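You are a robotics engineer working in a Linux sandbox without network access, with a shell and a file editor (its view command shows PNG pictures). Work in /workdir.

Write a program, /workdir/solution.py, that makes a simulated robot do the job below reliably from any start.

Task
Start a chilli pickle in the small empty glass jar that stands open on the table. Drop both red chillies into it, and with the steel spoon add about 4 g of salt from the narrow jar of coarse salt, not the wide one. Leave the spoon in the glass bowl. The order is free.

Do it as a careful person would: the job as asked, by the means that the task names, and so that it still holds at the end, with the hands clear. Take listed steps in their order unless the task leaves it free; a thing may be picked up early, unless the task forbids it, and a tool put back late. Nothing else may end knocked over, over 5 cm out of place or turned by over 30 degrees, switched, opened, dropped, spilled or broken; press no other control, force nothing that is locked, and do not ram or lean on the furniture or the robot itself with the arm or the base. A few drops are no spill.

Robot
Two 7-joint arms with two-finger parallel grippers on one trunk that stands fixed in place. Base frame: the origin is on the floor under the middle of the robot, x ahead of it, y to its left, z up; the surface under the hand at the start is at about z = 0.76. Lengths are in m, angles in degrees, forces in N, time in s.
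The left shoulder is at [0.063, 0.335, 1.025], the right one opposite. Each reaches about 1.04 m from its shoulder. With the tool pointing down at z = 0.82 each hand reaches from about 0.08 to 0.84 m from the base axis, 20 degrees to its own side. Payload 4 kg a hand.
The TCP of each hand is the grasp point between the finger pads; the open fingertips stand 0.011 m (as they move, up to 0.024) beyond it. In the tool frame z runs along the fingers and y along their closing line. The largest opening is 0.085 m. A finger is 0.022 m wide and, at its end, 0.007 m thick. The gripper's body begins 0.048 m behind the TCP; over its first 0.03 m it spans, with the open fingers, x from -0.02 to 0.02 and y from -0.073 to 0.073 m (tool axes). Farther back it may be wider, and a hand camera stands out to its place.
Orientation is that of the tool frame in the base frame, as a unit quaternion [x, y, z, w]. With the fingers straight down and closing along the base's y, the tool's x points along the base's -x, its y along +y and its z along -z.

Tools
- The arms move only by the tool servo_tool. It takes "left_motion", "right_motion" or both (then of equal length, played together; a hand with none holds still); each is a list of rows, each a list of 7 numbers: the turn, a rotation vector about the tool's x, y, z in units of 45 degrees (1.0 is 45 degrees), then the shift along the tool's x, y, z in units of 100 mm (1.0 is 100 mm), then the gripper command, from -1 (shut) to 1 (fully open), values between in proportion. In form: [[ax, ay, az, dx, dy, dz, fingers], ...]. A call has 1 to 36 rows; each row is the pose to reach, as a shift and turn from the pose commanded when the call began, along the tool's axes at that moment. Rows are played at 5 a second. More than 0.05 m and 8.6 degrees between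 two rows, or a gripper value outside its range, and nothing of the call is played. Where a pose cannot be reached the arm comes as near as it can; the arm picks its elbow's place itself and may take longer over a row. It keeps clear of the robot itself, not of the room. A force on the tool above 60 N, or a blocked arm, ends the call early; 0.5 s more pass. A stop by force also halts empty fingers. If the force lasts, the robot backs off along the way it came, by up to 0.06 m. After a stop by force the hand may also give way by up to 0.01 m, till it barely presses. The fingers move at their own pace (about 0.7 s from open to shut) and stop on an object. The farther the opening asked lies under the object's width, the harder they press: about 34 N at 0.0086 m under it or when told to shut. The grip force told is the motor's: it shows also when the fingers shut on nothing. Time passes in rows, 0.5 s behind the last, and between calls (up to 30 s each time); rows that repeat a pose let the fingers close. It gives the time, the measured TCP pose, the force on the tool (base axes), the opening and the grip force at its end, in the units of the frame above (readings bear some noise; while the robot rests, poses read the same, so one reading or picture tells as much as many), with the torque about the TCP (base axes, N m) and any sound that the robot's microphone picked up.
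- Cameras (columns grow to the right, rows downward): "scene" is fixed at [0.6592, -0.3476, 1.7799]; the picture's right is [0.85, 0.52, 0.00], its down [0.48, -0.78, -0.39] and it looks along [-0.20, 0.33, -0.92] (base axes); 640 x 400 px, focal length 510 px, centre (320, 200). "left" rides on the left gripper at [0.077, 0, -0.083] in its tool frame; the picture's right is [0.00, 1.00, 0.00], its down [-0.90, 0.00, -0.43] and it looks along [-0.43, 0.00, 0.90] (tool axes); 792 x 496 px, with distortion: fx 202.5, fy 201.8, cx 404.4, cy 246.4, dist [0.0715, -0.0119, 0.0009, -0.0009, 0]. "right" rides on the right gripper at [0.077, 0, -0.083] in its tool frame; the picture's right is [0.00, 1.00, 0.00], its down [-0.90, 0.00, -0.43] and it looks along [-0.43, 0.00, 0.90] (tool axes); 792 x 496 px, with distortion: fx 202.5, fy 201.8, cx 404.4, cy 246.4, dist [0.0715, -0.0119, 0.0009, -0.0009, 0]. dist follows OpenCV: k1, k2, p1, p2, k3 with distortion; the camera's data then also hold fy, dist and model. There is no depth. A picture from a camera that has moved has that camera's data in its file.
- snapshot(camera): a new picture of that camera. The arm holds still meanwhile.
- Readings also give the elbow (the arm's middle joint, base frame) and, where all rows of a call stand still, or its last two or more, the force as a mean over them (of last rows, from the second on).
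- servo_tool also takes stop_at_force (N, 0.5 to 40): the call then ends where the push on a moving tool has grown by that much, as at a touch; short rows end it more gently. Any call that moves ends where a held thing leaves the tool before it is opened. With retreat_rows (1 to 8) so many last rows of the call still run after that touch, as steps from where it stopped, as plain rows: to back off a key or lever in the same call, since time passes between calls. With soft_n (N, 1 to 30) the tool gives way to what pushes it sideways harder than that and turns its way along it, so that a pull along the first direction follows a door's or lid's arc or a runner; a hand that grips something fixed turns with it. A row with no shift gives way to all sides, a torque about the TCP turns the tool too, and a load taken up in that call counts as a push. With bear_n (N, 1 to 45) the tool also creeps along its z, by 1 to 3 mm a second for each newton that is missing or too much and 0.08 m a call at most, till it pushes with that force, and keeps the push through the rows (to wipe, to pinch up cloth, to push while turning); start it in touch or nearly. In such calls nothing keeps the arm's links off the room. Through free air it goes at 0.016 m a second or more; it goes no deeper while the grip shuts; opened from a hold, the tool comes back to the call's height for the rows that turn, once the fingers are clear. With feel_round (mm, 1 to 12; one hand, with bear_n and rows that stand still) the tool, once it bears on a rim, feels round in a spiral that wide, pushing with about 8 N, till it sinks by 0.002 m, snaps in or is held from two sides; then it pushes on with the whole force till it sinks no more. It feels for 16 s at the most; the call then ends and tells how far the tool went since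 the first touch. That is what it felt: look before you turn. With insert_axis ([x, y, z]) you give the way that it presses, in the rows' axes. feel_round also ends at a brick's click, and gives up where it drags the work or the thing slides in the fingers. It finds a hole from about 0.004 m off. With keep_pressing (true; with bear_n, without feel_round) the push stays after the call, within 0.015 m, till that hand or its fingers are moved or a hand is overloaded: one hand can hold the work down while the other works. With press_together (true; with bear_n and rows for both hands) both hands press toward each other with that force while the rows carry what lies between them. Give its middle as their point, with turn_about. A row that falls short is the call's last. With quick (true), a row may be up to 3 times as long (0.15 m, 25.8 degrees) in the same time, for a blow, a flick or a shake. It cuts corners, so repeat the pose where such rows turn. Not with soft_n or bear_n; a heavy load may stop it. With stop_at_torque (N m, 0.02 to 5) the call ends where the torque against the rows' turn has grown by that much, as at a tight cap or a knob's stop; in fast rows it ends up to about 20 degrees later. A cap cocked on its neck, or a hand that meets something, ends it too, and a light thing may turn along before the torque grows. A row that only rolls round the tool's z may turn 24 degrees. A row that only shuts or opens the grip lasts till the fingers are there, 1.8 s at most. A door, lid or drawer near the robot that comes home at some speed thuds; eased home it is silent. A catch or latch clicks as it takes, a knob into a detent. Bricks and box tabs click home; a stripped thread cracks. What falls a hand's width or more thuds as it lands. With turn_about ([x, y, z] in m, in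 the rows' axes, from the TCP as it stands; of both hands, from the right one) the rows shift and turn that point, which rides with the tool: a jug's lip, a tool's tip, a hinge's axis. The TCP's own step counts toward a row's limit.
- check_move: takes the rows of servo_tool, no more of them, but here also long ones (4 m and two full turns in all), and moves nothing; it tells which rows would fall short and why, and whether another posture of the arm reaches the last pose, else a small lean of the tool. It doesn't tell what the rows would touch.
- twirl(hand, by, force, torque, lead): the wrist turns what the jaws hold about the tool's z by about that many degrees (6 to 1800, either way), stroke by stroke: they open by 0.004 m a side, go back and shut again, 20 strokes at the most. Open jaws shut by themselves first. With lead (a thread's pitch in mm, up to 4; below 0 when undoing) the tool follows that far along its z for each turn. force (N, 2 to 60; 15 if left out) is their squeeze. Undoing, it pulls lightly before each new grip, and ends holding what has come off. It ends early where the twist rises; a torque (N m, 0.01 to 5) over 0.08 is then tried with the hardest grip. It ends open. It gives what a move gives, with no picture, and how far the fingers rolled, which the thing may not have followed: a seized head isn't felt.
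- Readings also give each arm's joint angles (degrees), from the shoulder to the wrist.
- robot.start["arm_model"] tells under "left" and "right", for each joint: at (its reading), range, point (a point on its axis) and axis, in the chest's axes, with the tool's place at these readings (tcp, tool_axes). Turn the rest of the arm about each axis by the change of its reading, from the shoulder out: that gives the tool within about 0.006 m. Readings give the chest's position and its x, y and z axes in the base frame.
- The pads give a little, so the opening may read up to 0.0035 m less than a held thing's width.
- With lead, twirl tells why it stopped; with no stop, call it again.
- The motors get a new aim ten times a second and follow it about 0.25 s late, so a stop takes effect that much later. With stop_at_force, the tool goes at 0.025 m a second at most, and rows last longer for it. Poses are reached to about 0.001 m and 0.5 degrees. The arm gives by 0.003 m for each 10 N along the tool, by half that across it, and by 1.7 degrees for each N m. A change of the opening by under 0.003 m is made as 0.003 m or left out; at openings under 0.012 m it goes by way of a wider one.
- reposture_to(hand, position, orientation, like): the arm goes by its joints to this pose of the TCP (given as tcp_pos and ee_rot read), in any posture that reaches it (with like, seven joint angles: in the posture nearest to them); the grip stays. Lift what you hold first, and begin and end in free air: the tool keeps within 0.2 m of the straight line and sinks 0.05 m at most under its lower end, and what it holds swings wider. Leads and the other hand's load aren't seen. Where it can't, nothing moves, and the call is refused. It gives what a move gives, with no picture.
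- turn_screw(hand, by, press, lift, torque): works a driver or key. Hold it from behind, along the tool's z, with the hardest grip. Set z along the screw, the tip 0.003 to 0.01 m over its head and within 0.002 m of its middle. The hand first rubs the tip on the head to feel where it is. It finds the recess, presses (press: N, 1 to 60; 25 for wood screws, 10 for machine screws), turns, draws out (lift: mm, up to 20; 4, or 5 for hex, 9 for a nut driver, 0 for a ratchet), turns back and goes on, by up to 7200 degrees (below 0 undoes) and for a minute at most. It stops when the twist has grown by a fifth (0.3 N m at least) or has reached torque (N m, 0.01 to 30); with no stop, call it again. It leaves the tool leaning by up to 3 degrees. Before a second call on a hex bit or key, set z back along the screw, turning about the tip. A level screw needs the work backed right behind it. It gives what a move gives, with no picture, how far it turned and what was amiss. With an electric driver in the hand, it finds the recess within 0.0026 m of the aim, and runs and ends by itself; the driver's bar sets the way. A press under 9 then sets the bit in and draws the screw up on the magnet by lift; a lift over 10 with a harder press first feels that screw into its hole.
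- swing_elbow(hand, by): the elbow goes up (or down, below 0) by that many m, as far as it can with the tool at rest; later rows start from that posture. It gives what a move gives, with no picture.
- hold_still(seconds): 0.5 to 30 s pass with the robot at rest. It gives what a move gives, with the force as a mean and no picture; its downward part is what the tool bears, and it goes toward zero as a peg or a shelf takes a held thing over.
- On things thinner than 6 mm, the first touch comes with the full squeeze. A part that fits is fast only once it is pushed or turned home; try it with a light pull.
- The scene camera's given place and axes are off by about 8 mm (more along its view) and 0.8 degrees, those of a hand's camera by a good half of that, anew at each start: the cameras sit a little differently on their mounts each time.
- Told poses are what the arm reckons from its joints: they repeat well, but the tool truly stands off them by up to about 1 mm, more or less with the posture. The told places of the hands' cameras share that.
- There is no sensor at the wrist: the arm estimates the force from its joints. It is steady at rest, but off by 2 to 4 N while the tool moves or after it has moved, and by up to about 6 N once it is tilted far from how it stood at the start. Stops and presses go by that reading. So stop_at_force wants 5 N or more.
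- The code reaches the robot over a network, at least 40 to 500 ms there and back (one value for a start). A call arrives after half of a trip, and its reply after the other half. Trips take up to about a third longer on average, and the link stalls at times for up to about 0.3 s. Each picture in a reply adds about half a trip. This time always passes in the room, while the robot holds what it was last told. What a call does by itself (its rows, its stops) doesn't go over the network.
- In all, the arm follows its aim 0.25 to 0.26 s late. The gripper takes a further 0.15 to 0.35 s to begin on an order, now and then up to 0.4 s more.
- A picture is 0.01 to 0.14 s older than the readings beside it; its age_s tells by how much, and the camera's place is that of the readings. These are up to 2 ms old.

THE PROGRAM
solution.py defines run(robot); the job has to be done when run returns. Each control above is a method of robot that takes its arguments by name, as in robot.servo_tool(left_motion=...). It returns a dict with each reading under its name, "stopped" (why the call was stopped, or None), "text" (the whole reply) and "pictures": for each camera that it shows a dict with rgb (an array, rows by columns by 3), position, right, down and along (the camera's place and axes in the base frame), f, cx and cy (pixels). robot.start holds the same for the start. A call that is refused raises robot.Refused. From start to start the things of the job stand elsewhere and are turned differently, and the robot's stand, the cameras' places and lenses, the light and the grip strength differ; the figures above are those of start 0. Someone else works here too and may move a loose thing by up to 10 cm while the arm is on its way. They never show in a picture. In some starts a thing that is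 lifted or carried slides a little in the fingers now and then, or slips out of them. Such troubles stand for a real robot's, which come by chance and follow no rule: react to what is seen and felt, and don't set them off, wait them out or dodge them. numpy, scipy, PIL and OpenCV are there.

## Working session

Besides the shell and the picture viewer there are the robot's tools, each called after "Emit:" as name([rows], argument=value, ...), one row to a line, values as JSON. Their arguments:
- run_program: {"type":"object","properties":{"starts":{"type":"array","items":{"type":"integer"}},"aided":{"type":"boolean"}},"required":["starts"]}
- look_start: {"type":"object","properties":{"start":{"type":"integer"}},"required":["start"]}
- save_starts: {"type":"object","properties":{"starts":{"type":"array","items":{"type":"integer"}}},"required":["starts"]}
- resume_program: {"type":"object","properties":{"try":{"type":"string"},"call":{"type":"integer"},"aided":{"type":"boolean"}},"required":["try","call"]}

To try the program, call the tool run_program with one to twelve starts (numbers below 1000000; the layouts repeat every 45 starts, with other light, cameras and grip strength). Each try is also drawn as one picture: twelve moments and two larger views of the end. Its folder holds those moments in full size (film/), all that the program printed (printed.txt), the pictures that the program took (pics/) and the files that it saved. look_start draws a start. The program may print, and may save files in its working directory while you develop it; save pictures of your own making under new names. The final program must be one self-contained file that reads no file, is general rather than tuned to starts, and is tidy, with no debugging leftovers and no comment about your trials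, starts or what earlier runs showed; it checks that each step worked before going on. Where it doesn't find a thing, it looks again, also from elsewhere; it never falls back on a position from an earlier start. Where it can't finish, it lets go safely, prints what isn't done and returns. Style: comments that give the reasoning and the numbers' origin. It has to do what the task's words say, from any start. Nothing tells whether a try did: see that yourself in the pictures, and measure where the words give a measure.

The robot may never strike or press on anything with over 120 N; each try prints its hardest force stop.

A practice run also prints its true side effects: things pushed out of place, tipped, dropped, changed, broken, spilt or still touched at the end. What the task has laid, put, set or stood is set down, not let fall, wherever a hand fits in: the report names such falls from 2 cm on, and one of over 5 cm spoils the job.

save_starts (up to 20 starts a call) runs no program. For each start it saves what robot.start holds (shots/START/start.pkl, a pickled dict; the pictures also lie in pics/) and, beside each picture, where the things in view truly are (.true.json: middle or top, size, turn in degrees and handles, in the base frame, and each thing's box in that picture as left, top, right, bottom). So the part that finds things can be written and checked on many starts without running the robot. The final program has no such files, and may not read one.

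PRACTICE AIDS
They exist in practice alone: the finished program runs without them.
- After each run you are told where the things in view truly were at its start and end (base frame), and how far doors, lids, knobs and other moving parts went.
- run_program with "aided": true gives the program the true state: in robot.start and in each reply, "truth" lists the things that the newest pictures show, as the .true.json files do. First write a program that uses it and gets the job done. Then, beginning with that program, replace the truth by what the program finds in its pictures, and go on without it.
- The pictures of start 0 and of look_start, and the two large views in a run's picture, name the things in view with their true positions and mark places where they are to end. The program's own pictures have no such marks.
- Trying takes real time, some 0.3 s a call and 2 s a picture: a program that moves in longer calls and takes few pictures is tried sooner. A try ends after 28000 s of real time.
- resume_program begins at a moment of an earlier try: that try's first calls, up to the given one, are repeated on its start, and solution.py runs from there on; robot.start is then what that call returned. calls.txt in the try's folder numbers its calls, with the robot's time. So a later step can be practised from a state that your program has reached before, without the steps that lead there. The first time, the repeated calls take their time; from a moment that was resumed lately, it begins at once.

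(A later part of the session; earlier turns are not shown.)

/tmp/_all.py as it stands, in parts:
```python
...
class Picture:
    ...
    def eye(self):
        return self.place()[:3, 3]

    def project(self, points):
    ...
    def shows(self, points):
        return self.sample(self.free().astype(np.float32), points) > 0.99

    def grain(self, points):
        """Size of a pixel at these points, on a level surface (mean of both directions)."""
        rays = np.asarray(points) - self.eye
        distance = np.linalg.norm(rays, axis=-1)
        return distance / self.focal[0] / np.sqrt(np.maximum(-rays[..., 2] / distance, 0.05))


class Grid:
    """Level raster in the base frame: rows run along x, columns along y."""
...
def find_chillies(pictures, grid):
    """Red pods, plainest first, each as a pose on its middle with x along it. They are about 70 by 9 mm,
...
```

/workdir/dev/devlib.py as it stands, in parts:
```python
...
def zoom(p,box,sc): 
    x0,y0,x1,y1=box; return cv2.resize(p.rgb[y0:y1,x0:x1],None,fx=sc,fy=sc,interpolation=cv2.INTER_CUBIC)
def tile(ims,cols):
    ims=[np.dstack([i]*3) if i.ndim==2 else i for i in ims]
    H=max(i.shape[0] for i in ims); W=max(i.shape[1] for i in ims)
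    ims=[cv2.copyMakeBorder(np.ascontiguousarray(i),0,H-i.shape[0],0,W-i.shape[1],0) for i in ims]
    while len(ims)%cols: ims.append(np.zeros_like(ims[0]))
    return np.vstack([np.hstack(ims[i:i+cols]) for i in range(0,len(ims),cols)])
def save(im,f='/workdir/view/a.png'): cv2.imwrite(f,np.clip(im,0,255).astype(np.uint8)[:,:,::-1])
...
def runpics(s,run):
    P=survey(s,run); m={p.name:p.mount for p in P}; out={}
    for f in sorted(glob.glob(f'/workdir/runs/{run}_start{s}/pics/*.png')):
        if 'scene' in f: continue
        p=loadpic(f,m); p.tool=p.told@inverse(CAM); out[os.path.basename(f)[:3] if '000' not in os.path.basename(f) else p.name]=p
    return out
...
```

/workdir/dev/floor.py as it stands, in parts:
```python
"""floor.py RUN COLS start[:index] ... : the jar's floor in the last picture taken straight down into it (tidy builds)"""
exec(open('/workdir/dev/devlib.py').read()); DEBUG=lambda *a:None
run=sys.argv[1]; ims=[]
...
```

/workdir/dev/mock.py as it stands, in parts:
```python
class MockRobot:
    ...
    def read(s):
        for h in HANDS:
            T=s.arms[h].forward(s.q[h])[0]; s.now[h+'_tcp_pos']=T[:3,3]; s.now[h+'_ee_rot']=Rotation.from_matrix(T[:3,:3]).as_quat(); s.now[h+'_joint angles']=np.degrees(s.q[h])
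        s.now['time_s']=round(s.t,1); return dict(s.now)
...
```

View /workdir/view/b.png

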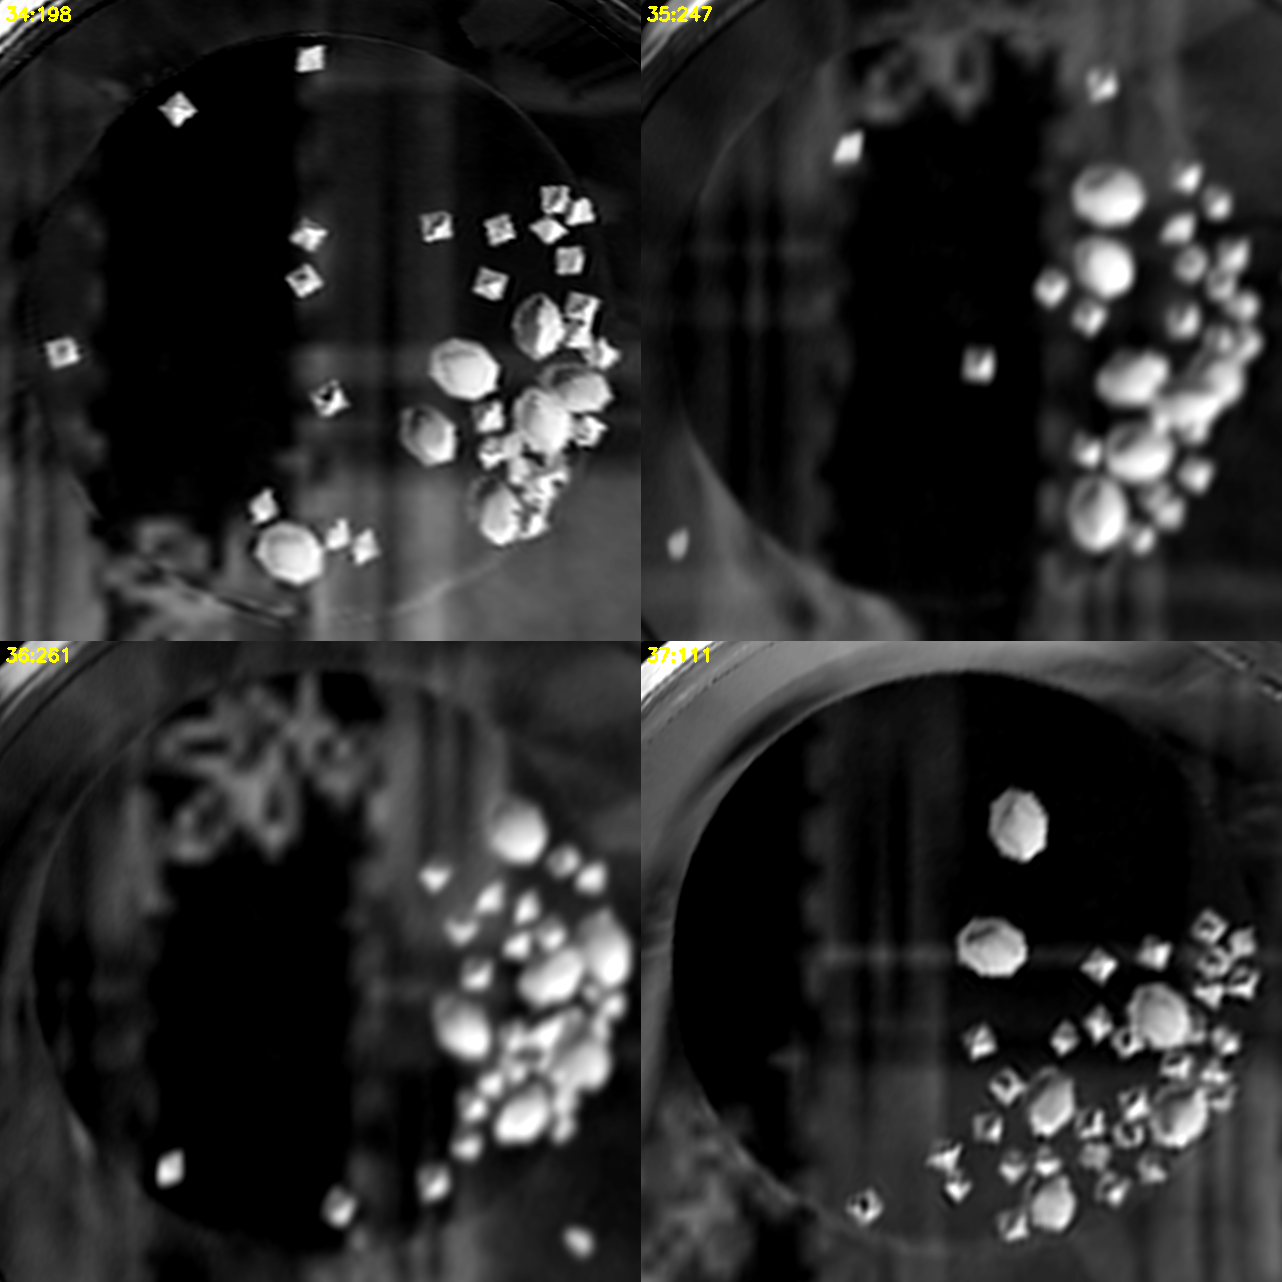

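View /workdir/view/a.png

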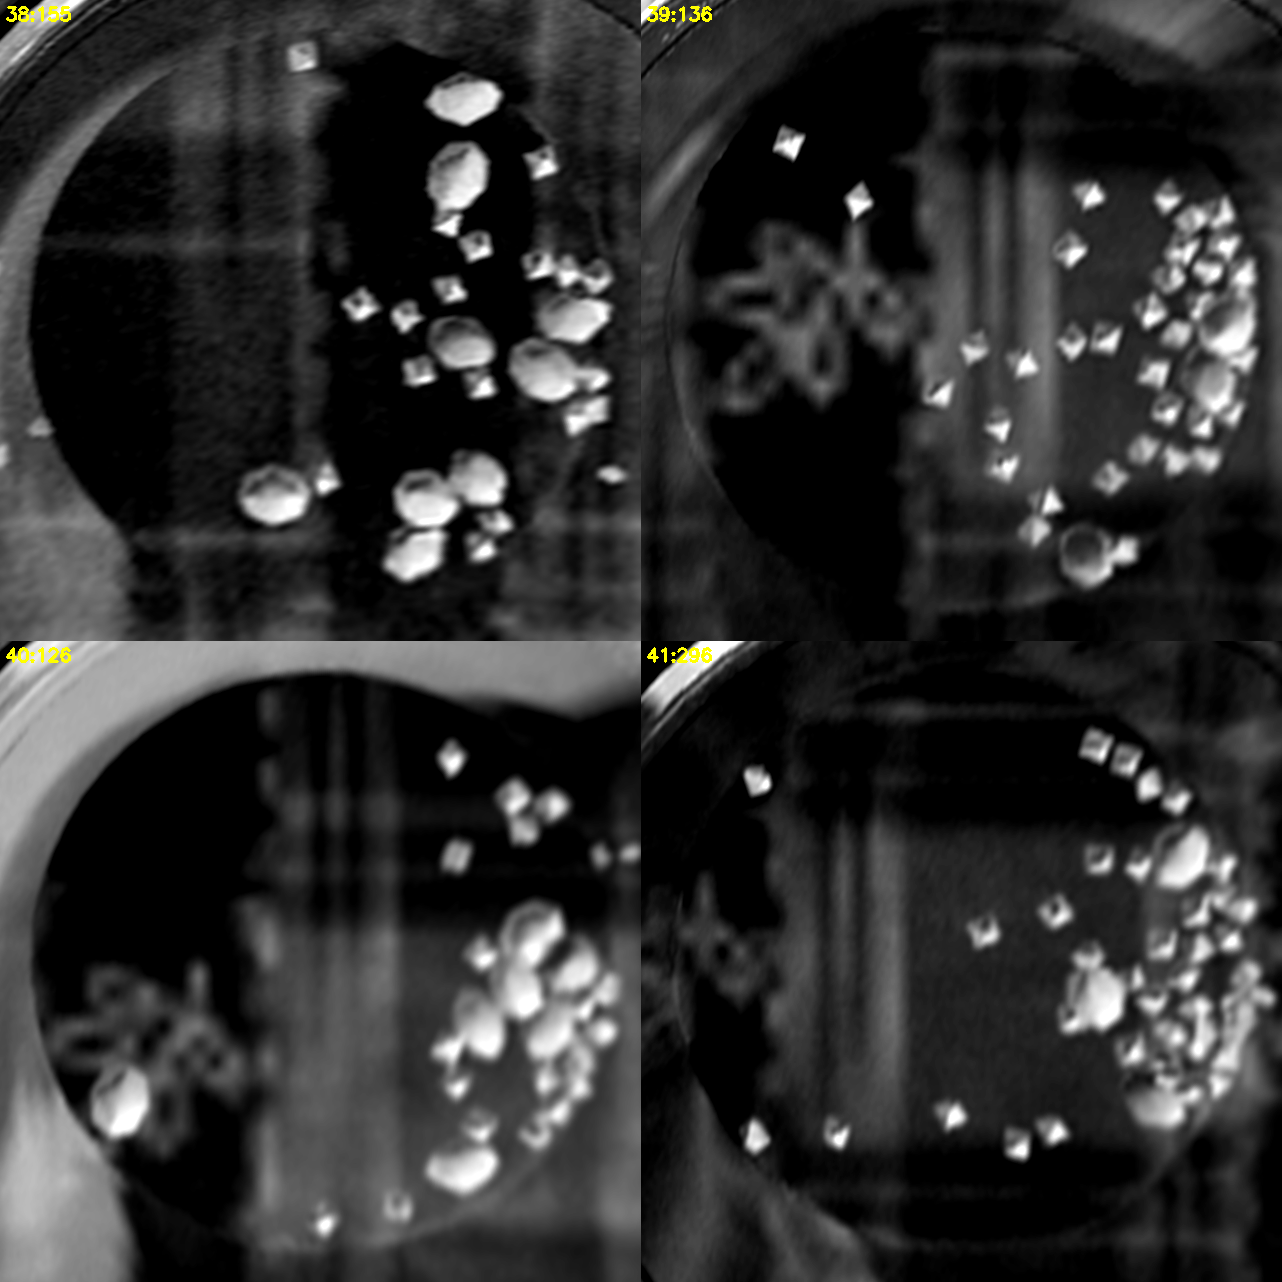

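View /workdir/runs/032_start41/film.png

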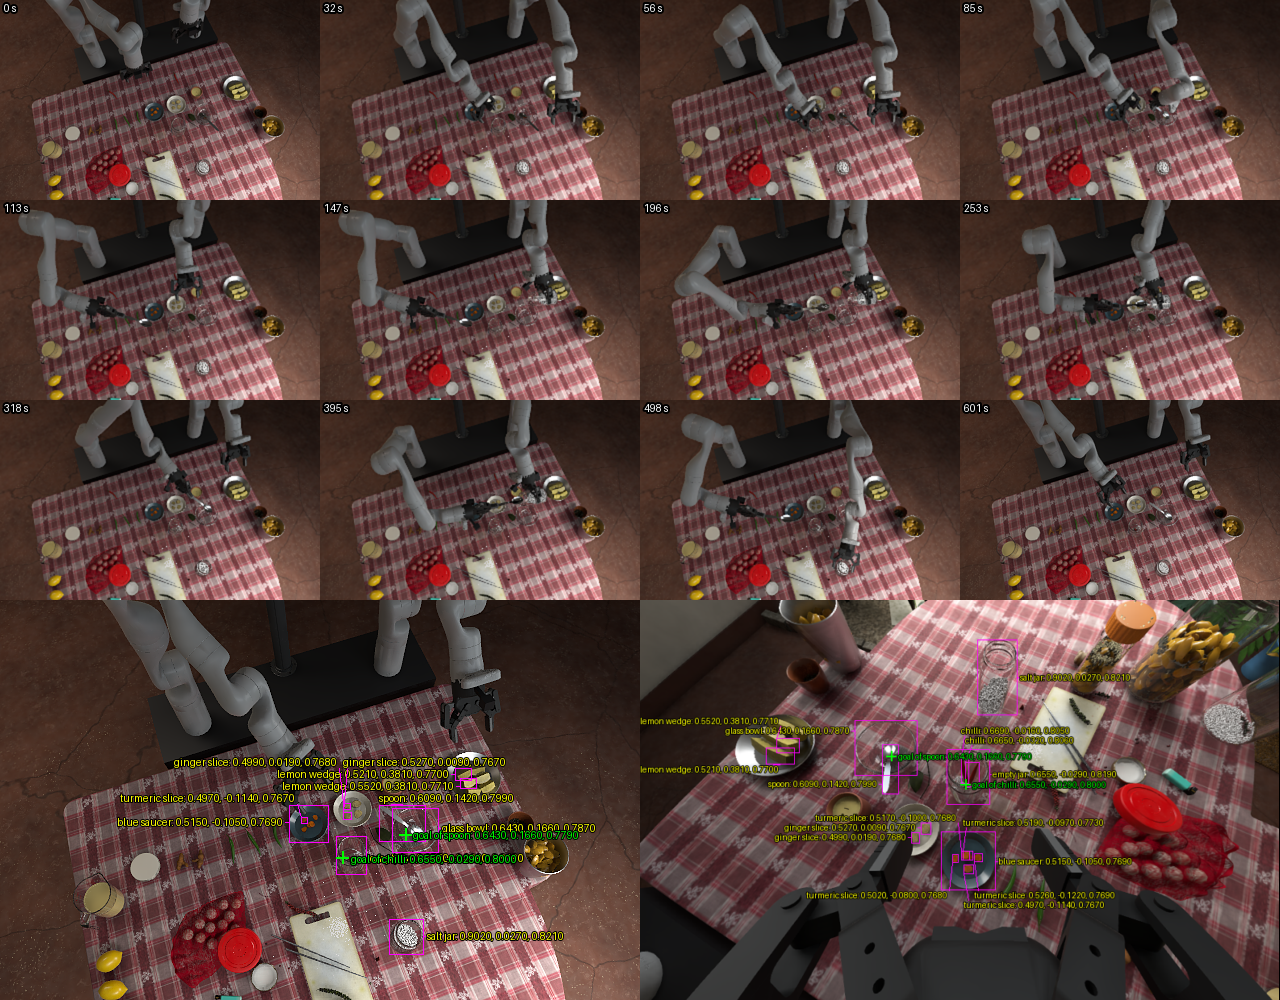

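View /workdir/runs/032_start34/film.png

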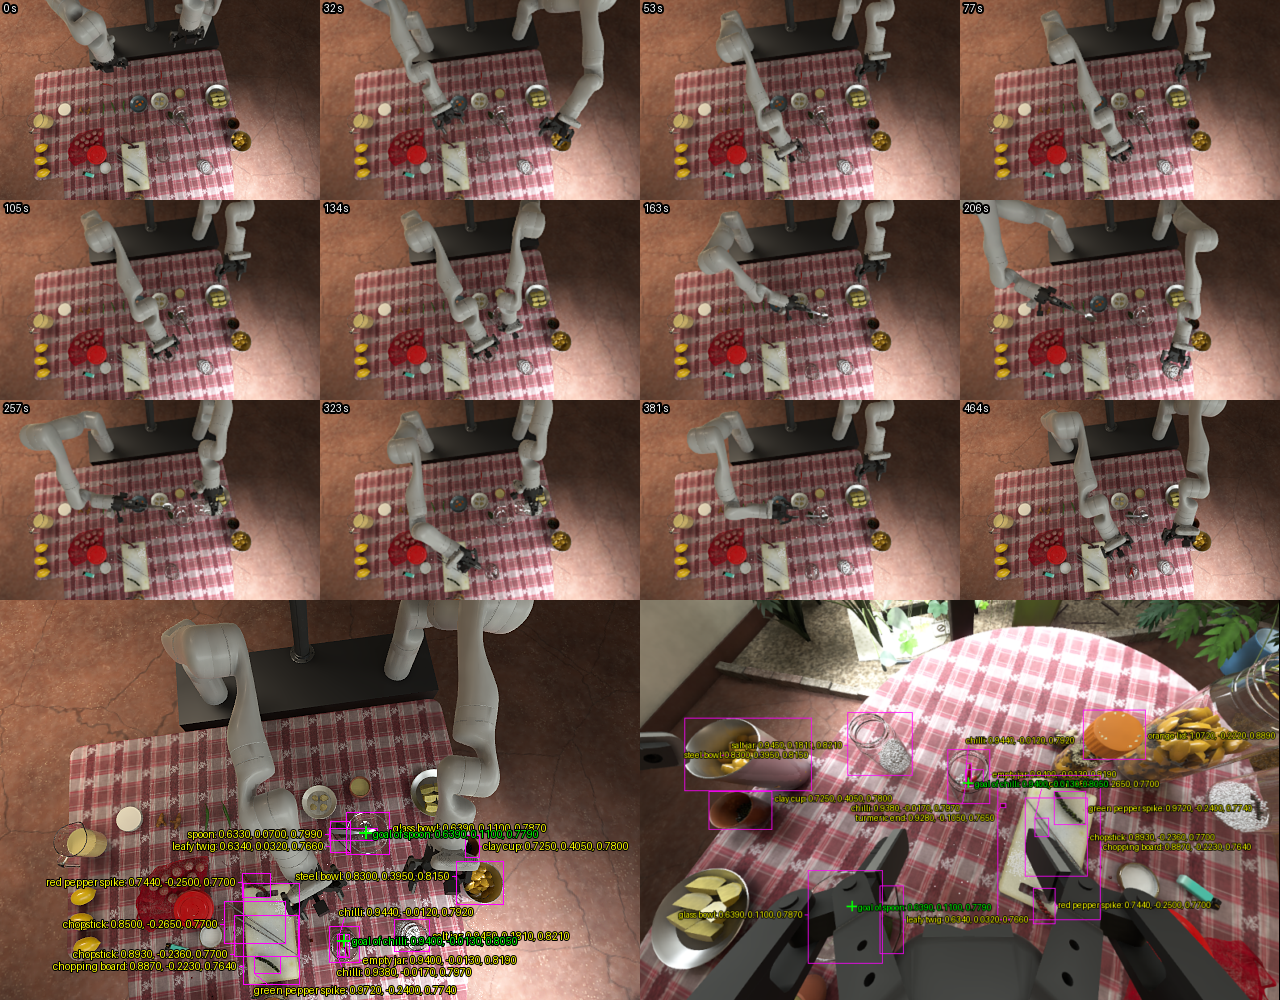

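View /workdir/runs/032_start36/film.png

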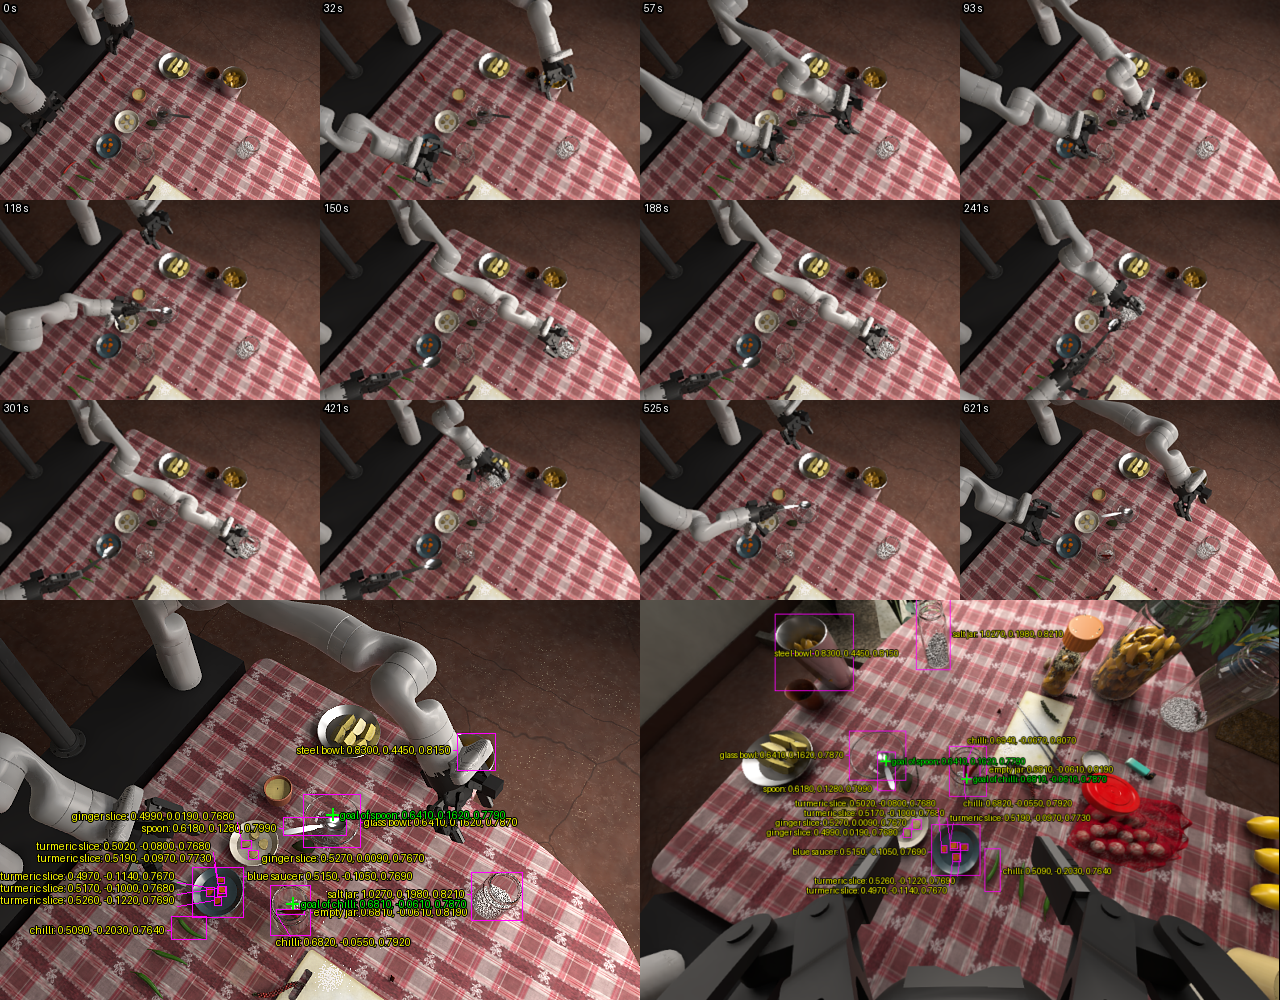

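Emit:
run_program(starts=[42,43,44], aided=false)

```text
start 42: the program ran to its end; ended at 323 s after 192 calls; force stops 0; side effects: none; picture: runs/033_start42/film.png
truly, at the start (base frame, m): chilli middle [0.348, 0.025, 0.763], turned -23.0 degrees; empty jar middle [0.67, -0.009, 0.819], turned -163.0 degrees; chilli middle [0.333, -0.285, 0.764], turned -73.0 degrees; spoon middle [0.683, 0.16, 0.8], turned 13.0 degrees; salt jar middle [0.886, 0.047, 0.821], turned 31.0 degrees; glass bowl middle [0.638, 0.158, 0.787], turned -90.0 degrees; candle middle [0.49, 0.165, 0.782], turned -90.0 degrees; turmeric slice middle [0.497, -0.114, 0.767], turned 50.0 degrees; chilli middle [0.509, -0.203, 0.764], turned -90.0 degrees; turmeric slice middle [0.519, -0.097, 0.773], turned -170.0 degrees; turmeric slice middle [0.526, -0.122, 0.769], turned -20.0 degrees; blue saucer middle [0.515, -0.105, 0.769], turned -90.0 degrees; turmeric slice middle [0.517, -0.1, 0.768], turned -90.0 degrees; turmeric slice middle [0.502, -0.08, 0.768], turned 120.0 degrees; lemon wedge middle [0.521, 0.381, 0.77], turned -85.0 degrees; ginger slice middle [0.504, 0.047, 0.773], turned -170.0 degrees
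truly, at the end (base frame, m): chilli middle [0.671, -0.004, 0.799], turned 61.0 degrees; empty jar middle [0.671, 0.0, 0.819], turned -163.0 degrees; chilli middle [0.678, 0.0, 0.793], turned -132.0 degrees; spoon middle [0.617, 0.126, 0.799], turned -125.0 degrees; salt jar middle [0.885, 0.047, 0.821], turned 31.0 degrees; glass bowl middle [0.64, 0.16, 0.787], turned -90.0 degrees; ginger slice middle [0.504, 0.047, 0.773], turned -170.0 degrees; ginger slice middle [0.533, 0.04, 0.768], turned 120.0 degrees; ginger slice middle [0.502, 0.048, 0.768], turned -90.0 degrees; white saucer middle [0.515, 0.03, 0.769], turned -90.0 degrees; ginger slice middle [0.527, 0.009, 0.767], turned 50.0 degrees; leafy twig middle [0.634, 0.082, 0.766], turned -90.0 degrees; ginger slice middle [0.499, 0.019, 0.768], turned -20.0 degrees; candle middle [0.49, 0.165, 0.782], turned -90.0 degrees; chilli middle [0.509, -0.273, 0.763], turned -95.0 degrees; chilli middle [0.508, -0.335, 0.763], turned -89.0 degrees
In the jar: about 4.5 g of salt and 2 red chillies.

start 43: the program ran to its end; ended at 396 s after 192 calls; force stops 0; side effects: none; picture: runs/033_start43/film.png
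truly, at the start (base frame, m): chilli middle [0.301, -0.224, 0.763], turned 103.0 degrees; empty jar middle [0.685, -0.063, 0.819], turned -82.0 degrees; chilli middle [0.43, -0.407, 0.764], turned -171.0 degrees; spoon middle [0.733, 0.16, 0.8], turned 13.0 degrees; salt jar middle [0.886, 0.004, 0.821], turned -18.0 degrees; glass bowl middle [0.688, 0.158, 0.787], turned -90.0 degrees; candle middle [0.54, 0.165, 0.782], turned -90.0 degrees; ginger slice middle [0.554, 0.048, 0.773], turned -170.0 degrees; ginger slice middle [0.552, 0.048, 0.768], turned -90.0 degrees; ginger slice middle [0.549, 0.019, 0.768], turned -20.0 degrees; chilli middle [0.559, -0.273, 0.763], turned -95.0 degrees; chilli middle [0.559, -0.203, 0.764], turned -90.0 degrees; white saucer middle [0.565, 0.03, 0.769], turned -90.0 degrees; chilli middle [0.558, -0.335, 0.763], turned -89.0 degrees
truly, at the end (base frame, m): chilli middle [0.697, -0.056, 0.807], turned 128.0 degrees; empty jar middle [0.685, -0.063, 0.819], turned -82.0 degrees; chilli middle [0.69, -0.069, 0.793], turned -164.0 degrees; spoon middle [0.655, 0.134, 0.799], turned -142.0 degrees; salt jar middle [0.898, -0.009, 0.821], turned -9.0 degrees; glass bowl middle [0.688, 0.158, 0.787], turned -90.0 degrees; turmeric slice middle [0.569, -0.097, 0.773], turned -170.0 degrees; turmeric slice middle [0.576, -0.122, 0.769], turned -20.0 degrees; turmeric slice middle [0.567, -0.1, 0.768], turned -90.0 degrees; turmeric slice middle [0.547, -0.114, 0.767], turned 50.0 degrees; blue saucer middle [0.565, -0.105, 0.769], turned -90.0 degrees; turmeric slice middle [0.552, -0.08, 0.768], turned 120.0 degrees; chilli middle [0.559, -0.203, 0.764], turned -90.0 degrees; lemon wedge middle [0.571, 0.382, 0.77], turned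 -85.0 degrees; lemon wedge middle [0.602, 0.381, 0.771], turned -88.0 degrees; lemon wedge middle [0.572, 0.427, 0.77], turned -98.0 degrees
In the jar: about 3.7 g of salt and 2 red chillies.

start 44: the program ran to its end; ended at 554 s after 308 calls; force stops 0; side effects: none; picture: runs/033_start44/film.png
truly, at the start (base frame, m): chilli middle [0.357, -0.323, 0.763], turned 57.0 degrees; empty jar middle [0.692, -0.072, 0.819], turned 39.0 degrees; chilli middle [0.24, -0.319, 0.764], turned -6.0 degrees; spoon middle [0.683, 0.11, 0.8], turned 13.0 degrees; salt jar middle [0.835, 0.023, 0.821], turned 11.0 degrees; glass bowl middle [0.638, 0.108, 0.787], turned -90.0 degrees; candle middle [0.49, 0.115, 0.782], turned -90.0 degrees; ginger slice middle [0.504, -0.002, 0.773], turned -170.0 degrees; ginger slice middle [0.502, -0.002, 0.768], turned -90.0 degrees; turmeric slice middle [0.497, -0.164, 0.767], turned 50.0 degrees
truly, at the end (base frame, m): chilli middle [0.693, -0.062, 0.807], turned 93.0 degrees; empty jar middle [0.681, -0.068, 0.819], turned 39.0 degrees; chilli middle [0.518, -0.129, 0.777], turned -81.0 degrees; spoon middle [0.616, 0.077, 0.799], turned -128.0 degrees; salt jar middle [0.837, 0.018, 0.821], turned 4.0 degrees; glass bowl middle [0.64, 0.111, 0.787], turned -90.0 degrees; turmeric slice middle [0.519, -0.147, 0.773], turned -170.0 degrees; turmeric slice middle [0.517, -0.15, 0.768], turned -90.0 degrees; turmeric slice middle [0.526, -0.172, 0.769], turned -20.0 degrees; blue saucer middle [0.515, -0.155, 0.769], turned -90.0 degrees; lemon wedge middle [0.521, 0.332, 0.77], turned -85.0 degrees; lemon wedge middle [0.552, 0.331, 0.771], turned -88.0 degrees; turmeric slice middle [0.497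, -0.164, 0.767], turned 50.0 degrees; ginger slice middle [0.527, -0.041, 0.767], turned 50.0 degrees; lemon wedge middle [0.522, 0.377, 0.77], turned -98.0 degrees; lemon wedge middle [0.553, 0.38, 0.771], turned -91.0 degrees
Trying again: the salt jar slipped out of the left hand.
Trying again: the chilli slipped out of the left hand.
Trying again: no further red chilli is to be seen.
Trying again: no further red chilli is to be seen.
Trying again: no further red chilli is to be seen.
Trying again: no further red chilli is to be seen.
Not done: drop both red chillies in (no further red chilli is to be seen).
In the jar: about 3.6 g of salt and 1 red chillies.
```

View /workdir/runs/033_start44/film.png

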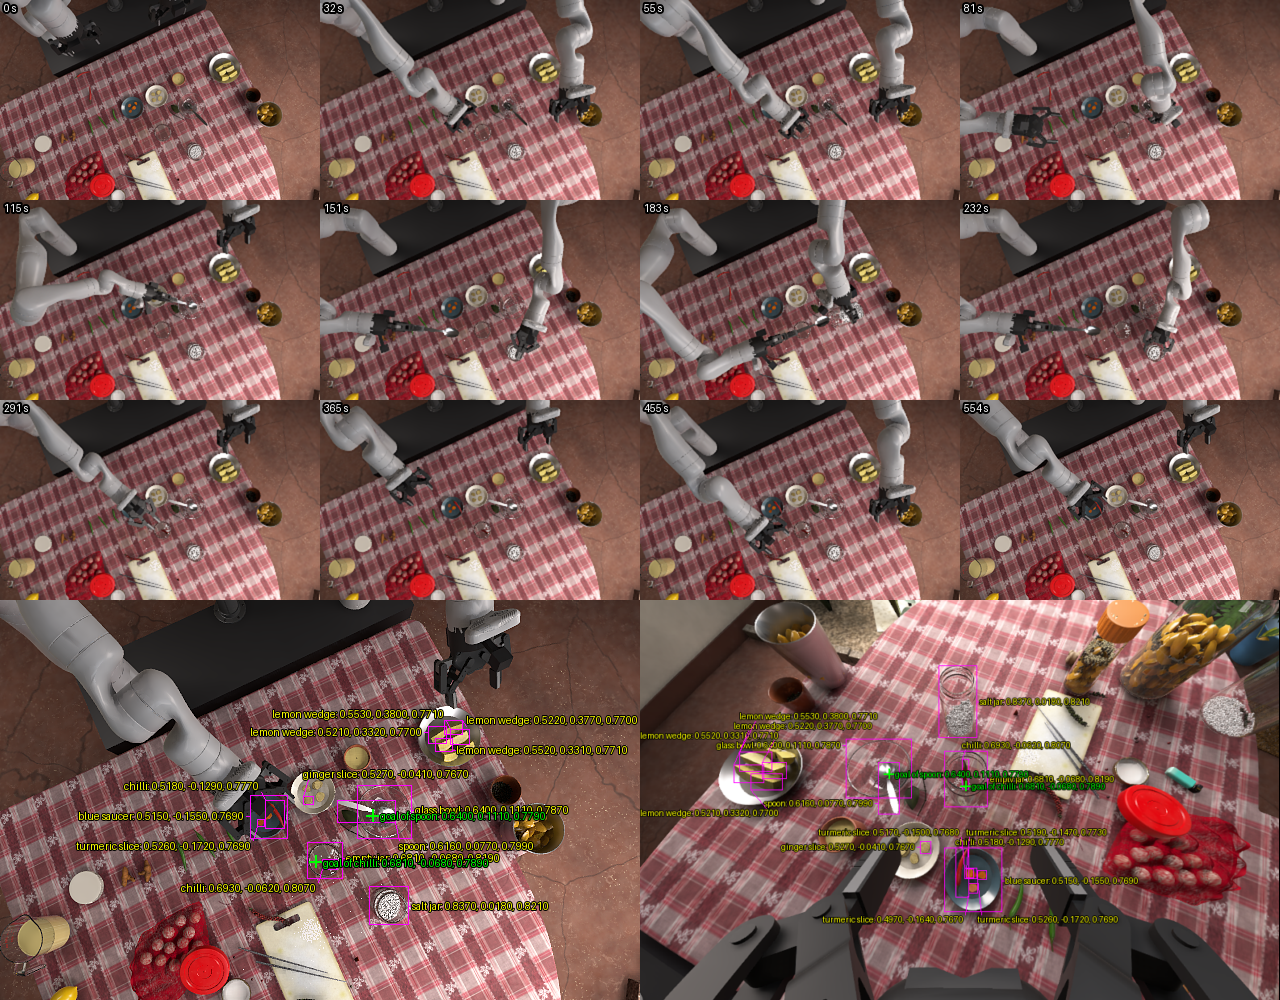

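```bash
cd /workdir; python3 dev/floor.py 033 2 42 43 44; awk 'NR>185' runs/033_start44/calls.txt | tr '\n' ';' | cut -c1-3500; ls runs/033_start44/pics | grep png | tr '\n' ' '
```

```text
cal 42 873 6.1
42 [('101', 4.18, 0), ('124', 3.23, np.float64(3.36)), ('143', 4.28, np.float64(4.68))]
cal 43 755 6.0
43 [('073', 4.84, 0), ('102', 2.75, np.float64(2.05)), ('122', 3.42, np.float64(2.87)), ('146', 3.9, np.float64(3.28))]
cal 44 794 5.0
44 [('111', 2.47, 0), ('132', 3.42, np.float64(3.94))]
186 357.5 s servo_tool;187 357.9 s snapshot;188 359.6 s servo_tool;189 359.9 s snapshot;190 362.1 s servo_tool;191 362.4 s snapshot;192 365.0 s servo_tool;193 365.3 s snapshot;194 367.7 s servo_tool;195 368.0 s snapshot;196 371.4 s servo_tool;197 371.7 s snapshot;198 375.2 s servo_tool;199 375.6 s snapshot;200 378.0 s servo_tool;201 378.3 s snapshot;202 381.4 s servo_tool;203 381.6 s snapshot;204 385.5 s servo_tool;205 385.8 s snapshot;206 390.3 s servo_tool;207 390.6 s snapshot;208 392.6 s servo_tool;209 392.9 s snapshot;210 395.2 s servo_tool;211 395.5 s snapshot;212 397.3 s servo_tool;213 397.6 s snapshot;214 400.0 s servo_tool;215 400.3 s snapshot;216 403.0 s servo_tool;217 403.3 s snapshot;218 406.8 s servo_tool;219 407.1 s snapshot;220 409.6 s servo_tool;221 409.9 s snapshot;222 413.6 s servo_tool;223 413.9 s snapshot;224 416.9 s servo_tool;225 417.2 s snapshot;226 421.7 s servo_tool;227 422.0 s snapshot;228 422.5 s snapshot;229 427.5 s hold_still;230 427.8 s snapshot;231 430.9 s servo_tool;232 433.2 s servo_tool;233 433.6 s snapshot;234 434.1 s snapshot;235 439.0 s hold_still;236 439.3 s snapshot;237 441.5 s servo_tool;238 441.8 s snapshot;239 444.4 s servo_tool;240 444.7 s snapshot;241 447.3 s servo_tool;242 447.6 s snapshot;243 449.2 s servo_tool;244 449.6 s snapshot;245 452.0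 s servo_tool;246 452.3 s snapshot;247 455.1 s servo_tool;248 455.4 s snapshot;249 458.9 s servo_tool;250 459.2 s snapshot;251 461.6 s servo_tool;252 461.9 s snapshot;253 464.9 s servo_tool;254 465.2 s snapshot;255 469.1 s servo_tool;256 469.4 s snapshot;257 473.1 s servo_tool;258 473.4 s snapshot;259 475.4 s servo_tool;260 475.7 s snapshot;261 477.9 s servo_tool;262 478.2 s snapshot;263 479.8 s servo_tool;264 480.1 s snapshot;265 482.4 s servo_tool;266 482.7 s snapshot;267 485.3 s servo_tool;268 485.6 s snapshot;269 488.5 s servo_tool;270 488.9 s snapshot;271 491.6 s servo_tool;272 491.9 s snapshot;273 494.9 s servo_tool;274 495.2 s snapshot;275 498.4 s servo_tool;276 498.7 s snapshot;277 502.5 s servo_tool;278 502.8 s snapshot;279 504.7 s servo_tool;280 505.0 s snapshot;281 507.4 s servo_tool;282 507.7 s snapshot;283 509.3 s servo_tool;284 509.6 s snapshot;285 511.9 s servo_tool;286 512.2 s snapshot;287 515.6 s servo_tool;288 515.9 s snapshot;289 519.3 s servo_tool;290 521.6 s swing_elbow;291 522.0 s snapshot;292 524.4 s servo_tool;293 524.7 s snapshot;294 527.7 s servo_tool;295 528.0 s snapshot;296 531.8 s servo_tool;297 532.1 s snapshot;298 536.5 s servo_tool;299 536.8 s snapshot;300 537.3 s snapshot;301 542.2 s hold_still;302 542.6 s snapshot;303 546.1 s servo_tool;304 547.8 s servo_tool;305 548.1 s snapshot;306 548.5 s snapshot;307 553.5 s hold_still;308 553.9 s snapshot;
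000_left.png 000_right.png 000_scene.png 003_left.png 006_right.png 008_right.png 011_left.png 014_right.png 016_right.png 018_right.png 021_right.png 023_right.png 026_right.png 029_right.png 033_right.png 036_right.png 039_right.png 042_right.png 047_right.png 050_right.png 055_left.png 072_right.png 083_left.png 086_left.png 089_left.png 099_left.png 101_left.png 106_left.png 109_left.png 111_right.png 112_left.png 116_left.png 119_left.png 121_left.png 126_right.png 128_right.png 132_right.png 138_left.png 141_left.png 150_left.png 155_left.png 158_right.png 164_right.png 168_right.png 176_right.png 178_right.png 184_right.png 187_left.png 200_right.png 202_left.png 204_left.png 206_right.png 208_right.png 210_left.png 212_left.png 215_right.png 217_right.png 219_left.png 221_right.png 223_left.png 225_left.png 228_right.png 230_right.png 232_left.png 234_left.png 236_right.png 238_right.png 241_left.png 243_right.png 245_left.png 247_left.png 249_right.png 251_right.png 253_left.png 256_left.png 258_right.png 260_right.png 262_left.png 264_left.png 265_left.png 267_left.png 271_right.png 272_right.png 274_right.png 276_right.png 278_left.png 280_left.png 282_right.png 284_right.png 287_left.png 289_left.png 291_right.png 293_right.png 295_left.png 297_right.png 299_left.png 301_left.png 304_right.png 306_right.png 308_left.png 310_left.png 312_right.png 314_right.png 316_left.png 318_right.png 320_left.png 323_left.png 325_right.png 327_right.png 329_left.png 332_left.png 334_right.png 336_right.png 338_left.png 341_left.png 342_left.png 344_left.png 347_right.png 348_right.png 350_right.png 
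```

View /workdir/view/a.png

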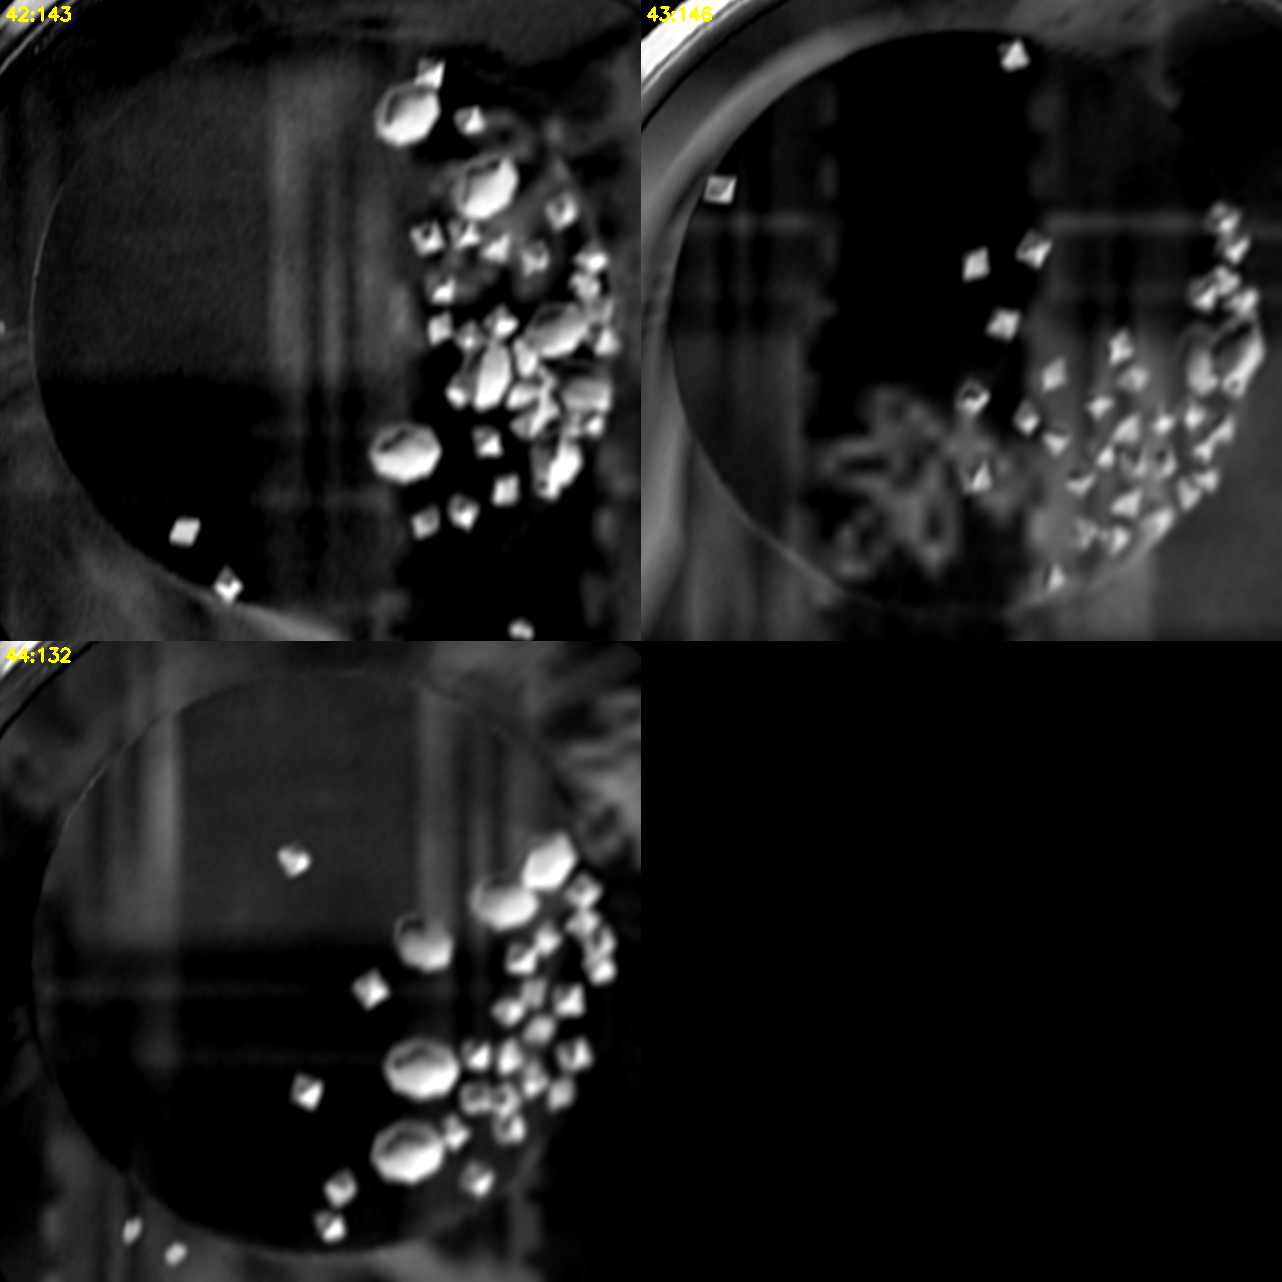

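```bash
cd /workdir && cat > /tmp/p44.py <<'E'
exec(open('/workdir/dev/devlib.py').read())
P=runpics(44,'033')
c=np.array([0.518,-0.129,0.777]); ims=[]
for n in ['184','187','200','202','204','206','208','210','215','217','219','221','223','225']:
    p=P[n]; u,v=p.project(c); 
    print(n,p.name,p.eye.round(2),round(u),round(v),p.shows(c[None])[0],round(float(p.grain(c))*1000,2))
    if 50<u<740 and 40<v<456:
        im=zoom(p,(int(u)-50,int(v)-40,int(u)+50,int(v)+40),4); cv2.putText(im,n,(5,20),0,0.6,(255,255,0),2); ims.append(im)
save(tile(ims,3))
for views in (['200','202'],['200','202','204','206','208','210']):
    print(views); find_chillies([P[n] for n in views],Grid((0.12,-.6),(1.32,.6),0.002))
E
python3 /tmp/p44.py; sed -n 160,186p runs/033_start44/calls.txt | tr '\n' ';'
```

```text
184 right [ 0.61 -0.1   1.09] 389 567 False 1.64
187 left [ 0.29 -0.23  0.97] 1209 -222 False 2.02
200 right [ 0.47 -0.28  1.14] 318 196 True 2.06
202 left [0.47 0.07 1.15] 502 157 True 2.26
204 left [0.5  0.27 1.15] 628 235 True 3.3
206 right [ 0.48 -0.22  1.14] 364 244 True 1.89
208 right [ 0.68 -0.17  1.12] 328 449 False 2.0
210 left [0.78 0.26 1.13] 761 487 False 3.71
215 right [ 0.7  -0.45  1.14] 161 589 False 3.05
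217 right [ 0.58 -0.08  1.16] 407 287 True 1.94
219 left [0.59 0.08 1.17] 517 206 True 2.38
221 right [ 0.47 -0.28  1.14] 318 195 True 2.06
223 left [0.47 0.07 1.15] 502 157 True 2.26
225 left [0.5  0.27 1.15] 627 234 True 3.3
['200', '202']
['200', '202', '204', '206', '208', '210']
   cand [0.757 0.434 0.766] len 0.055 w 0.0141 str 1.68 score 0.40
160 309.4 s servo_tool;161 310.9 s servo_tool;162 313.7 s servo_tool;163 315.5 s hold_still;164 317.1 s servo_tool;165 321.7 s servo_tool;166 327.0 s servo_tool;167 327.3 s snapshot;168 329.9 s servo_tool;169 330.2 s snapshot;170 332.4 s servo_tool;171 332.7 s snapshot;172 334.3 s servo_tool;173 334.6 s snapshot;174 337.0 s servo_tool;175 337.3 s snapshot;176 340.1 s servo_tool;177 340.4 s snapshot;178 343.2 s servo_tool;179 343.5 s snapshot;180 346.7 s servo_tool;181 347.0 s snapshot;182 350.0 s servo_tool;183 350.3 s snapshot;184 353.4 s servo_tool;185 353.6 s snapshot;186 357.5 s servo_tool;
```

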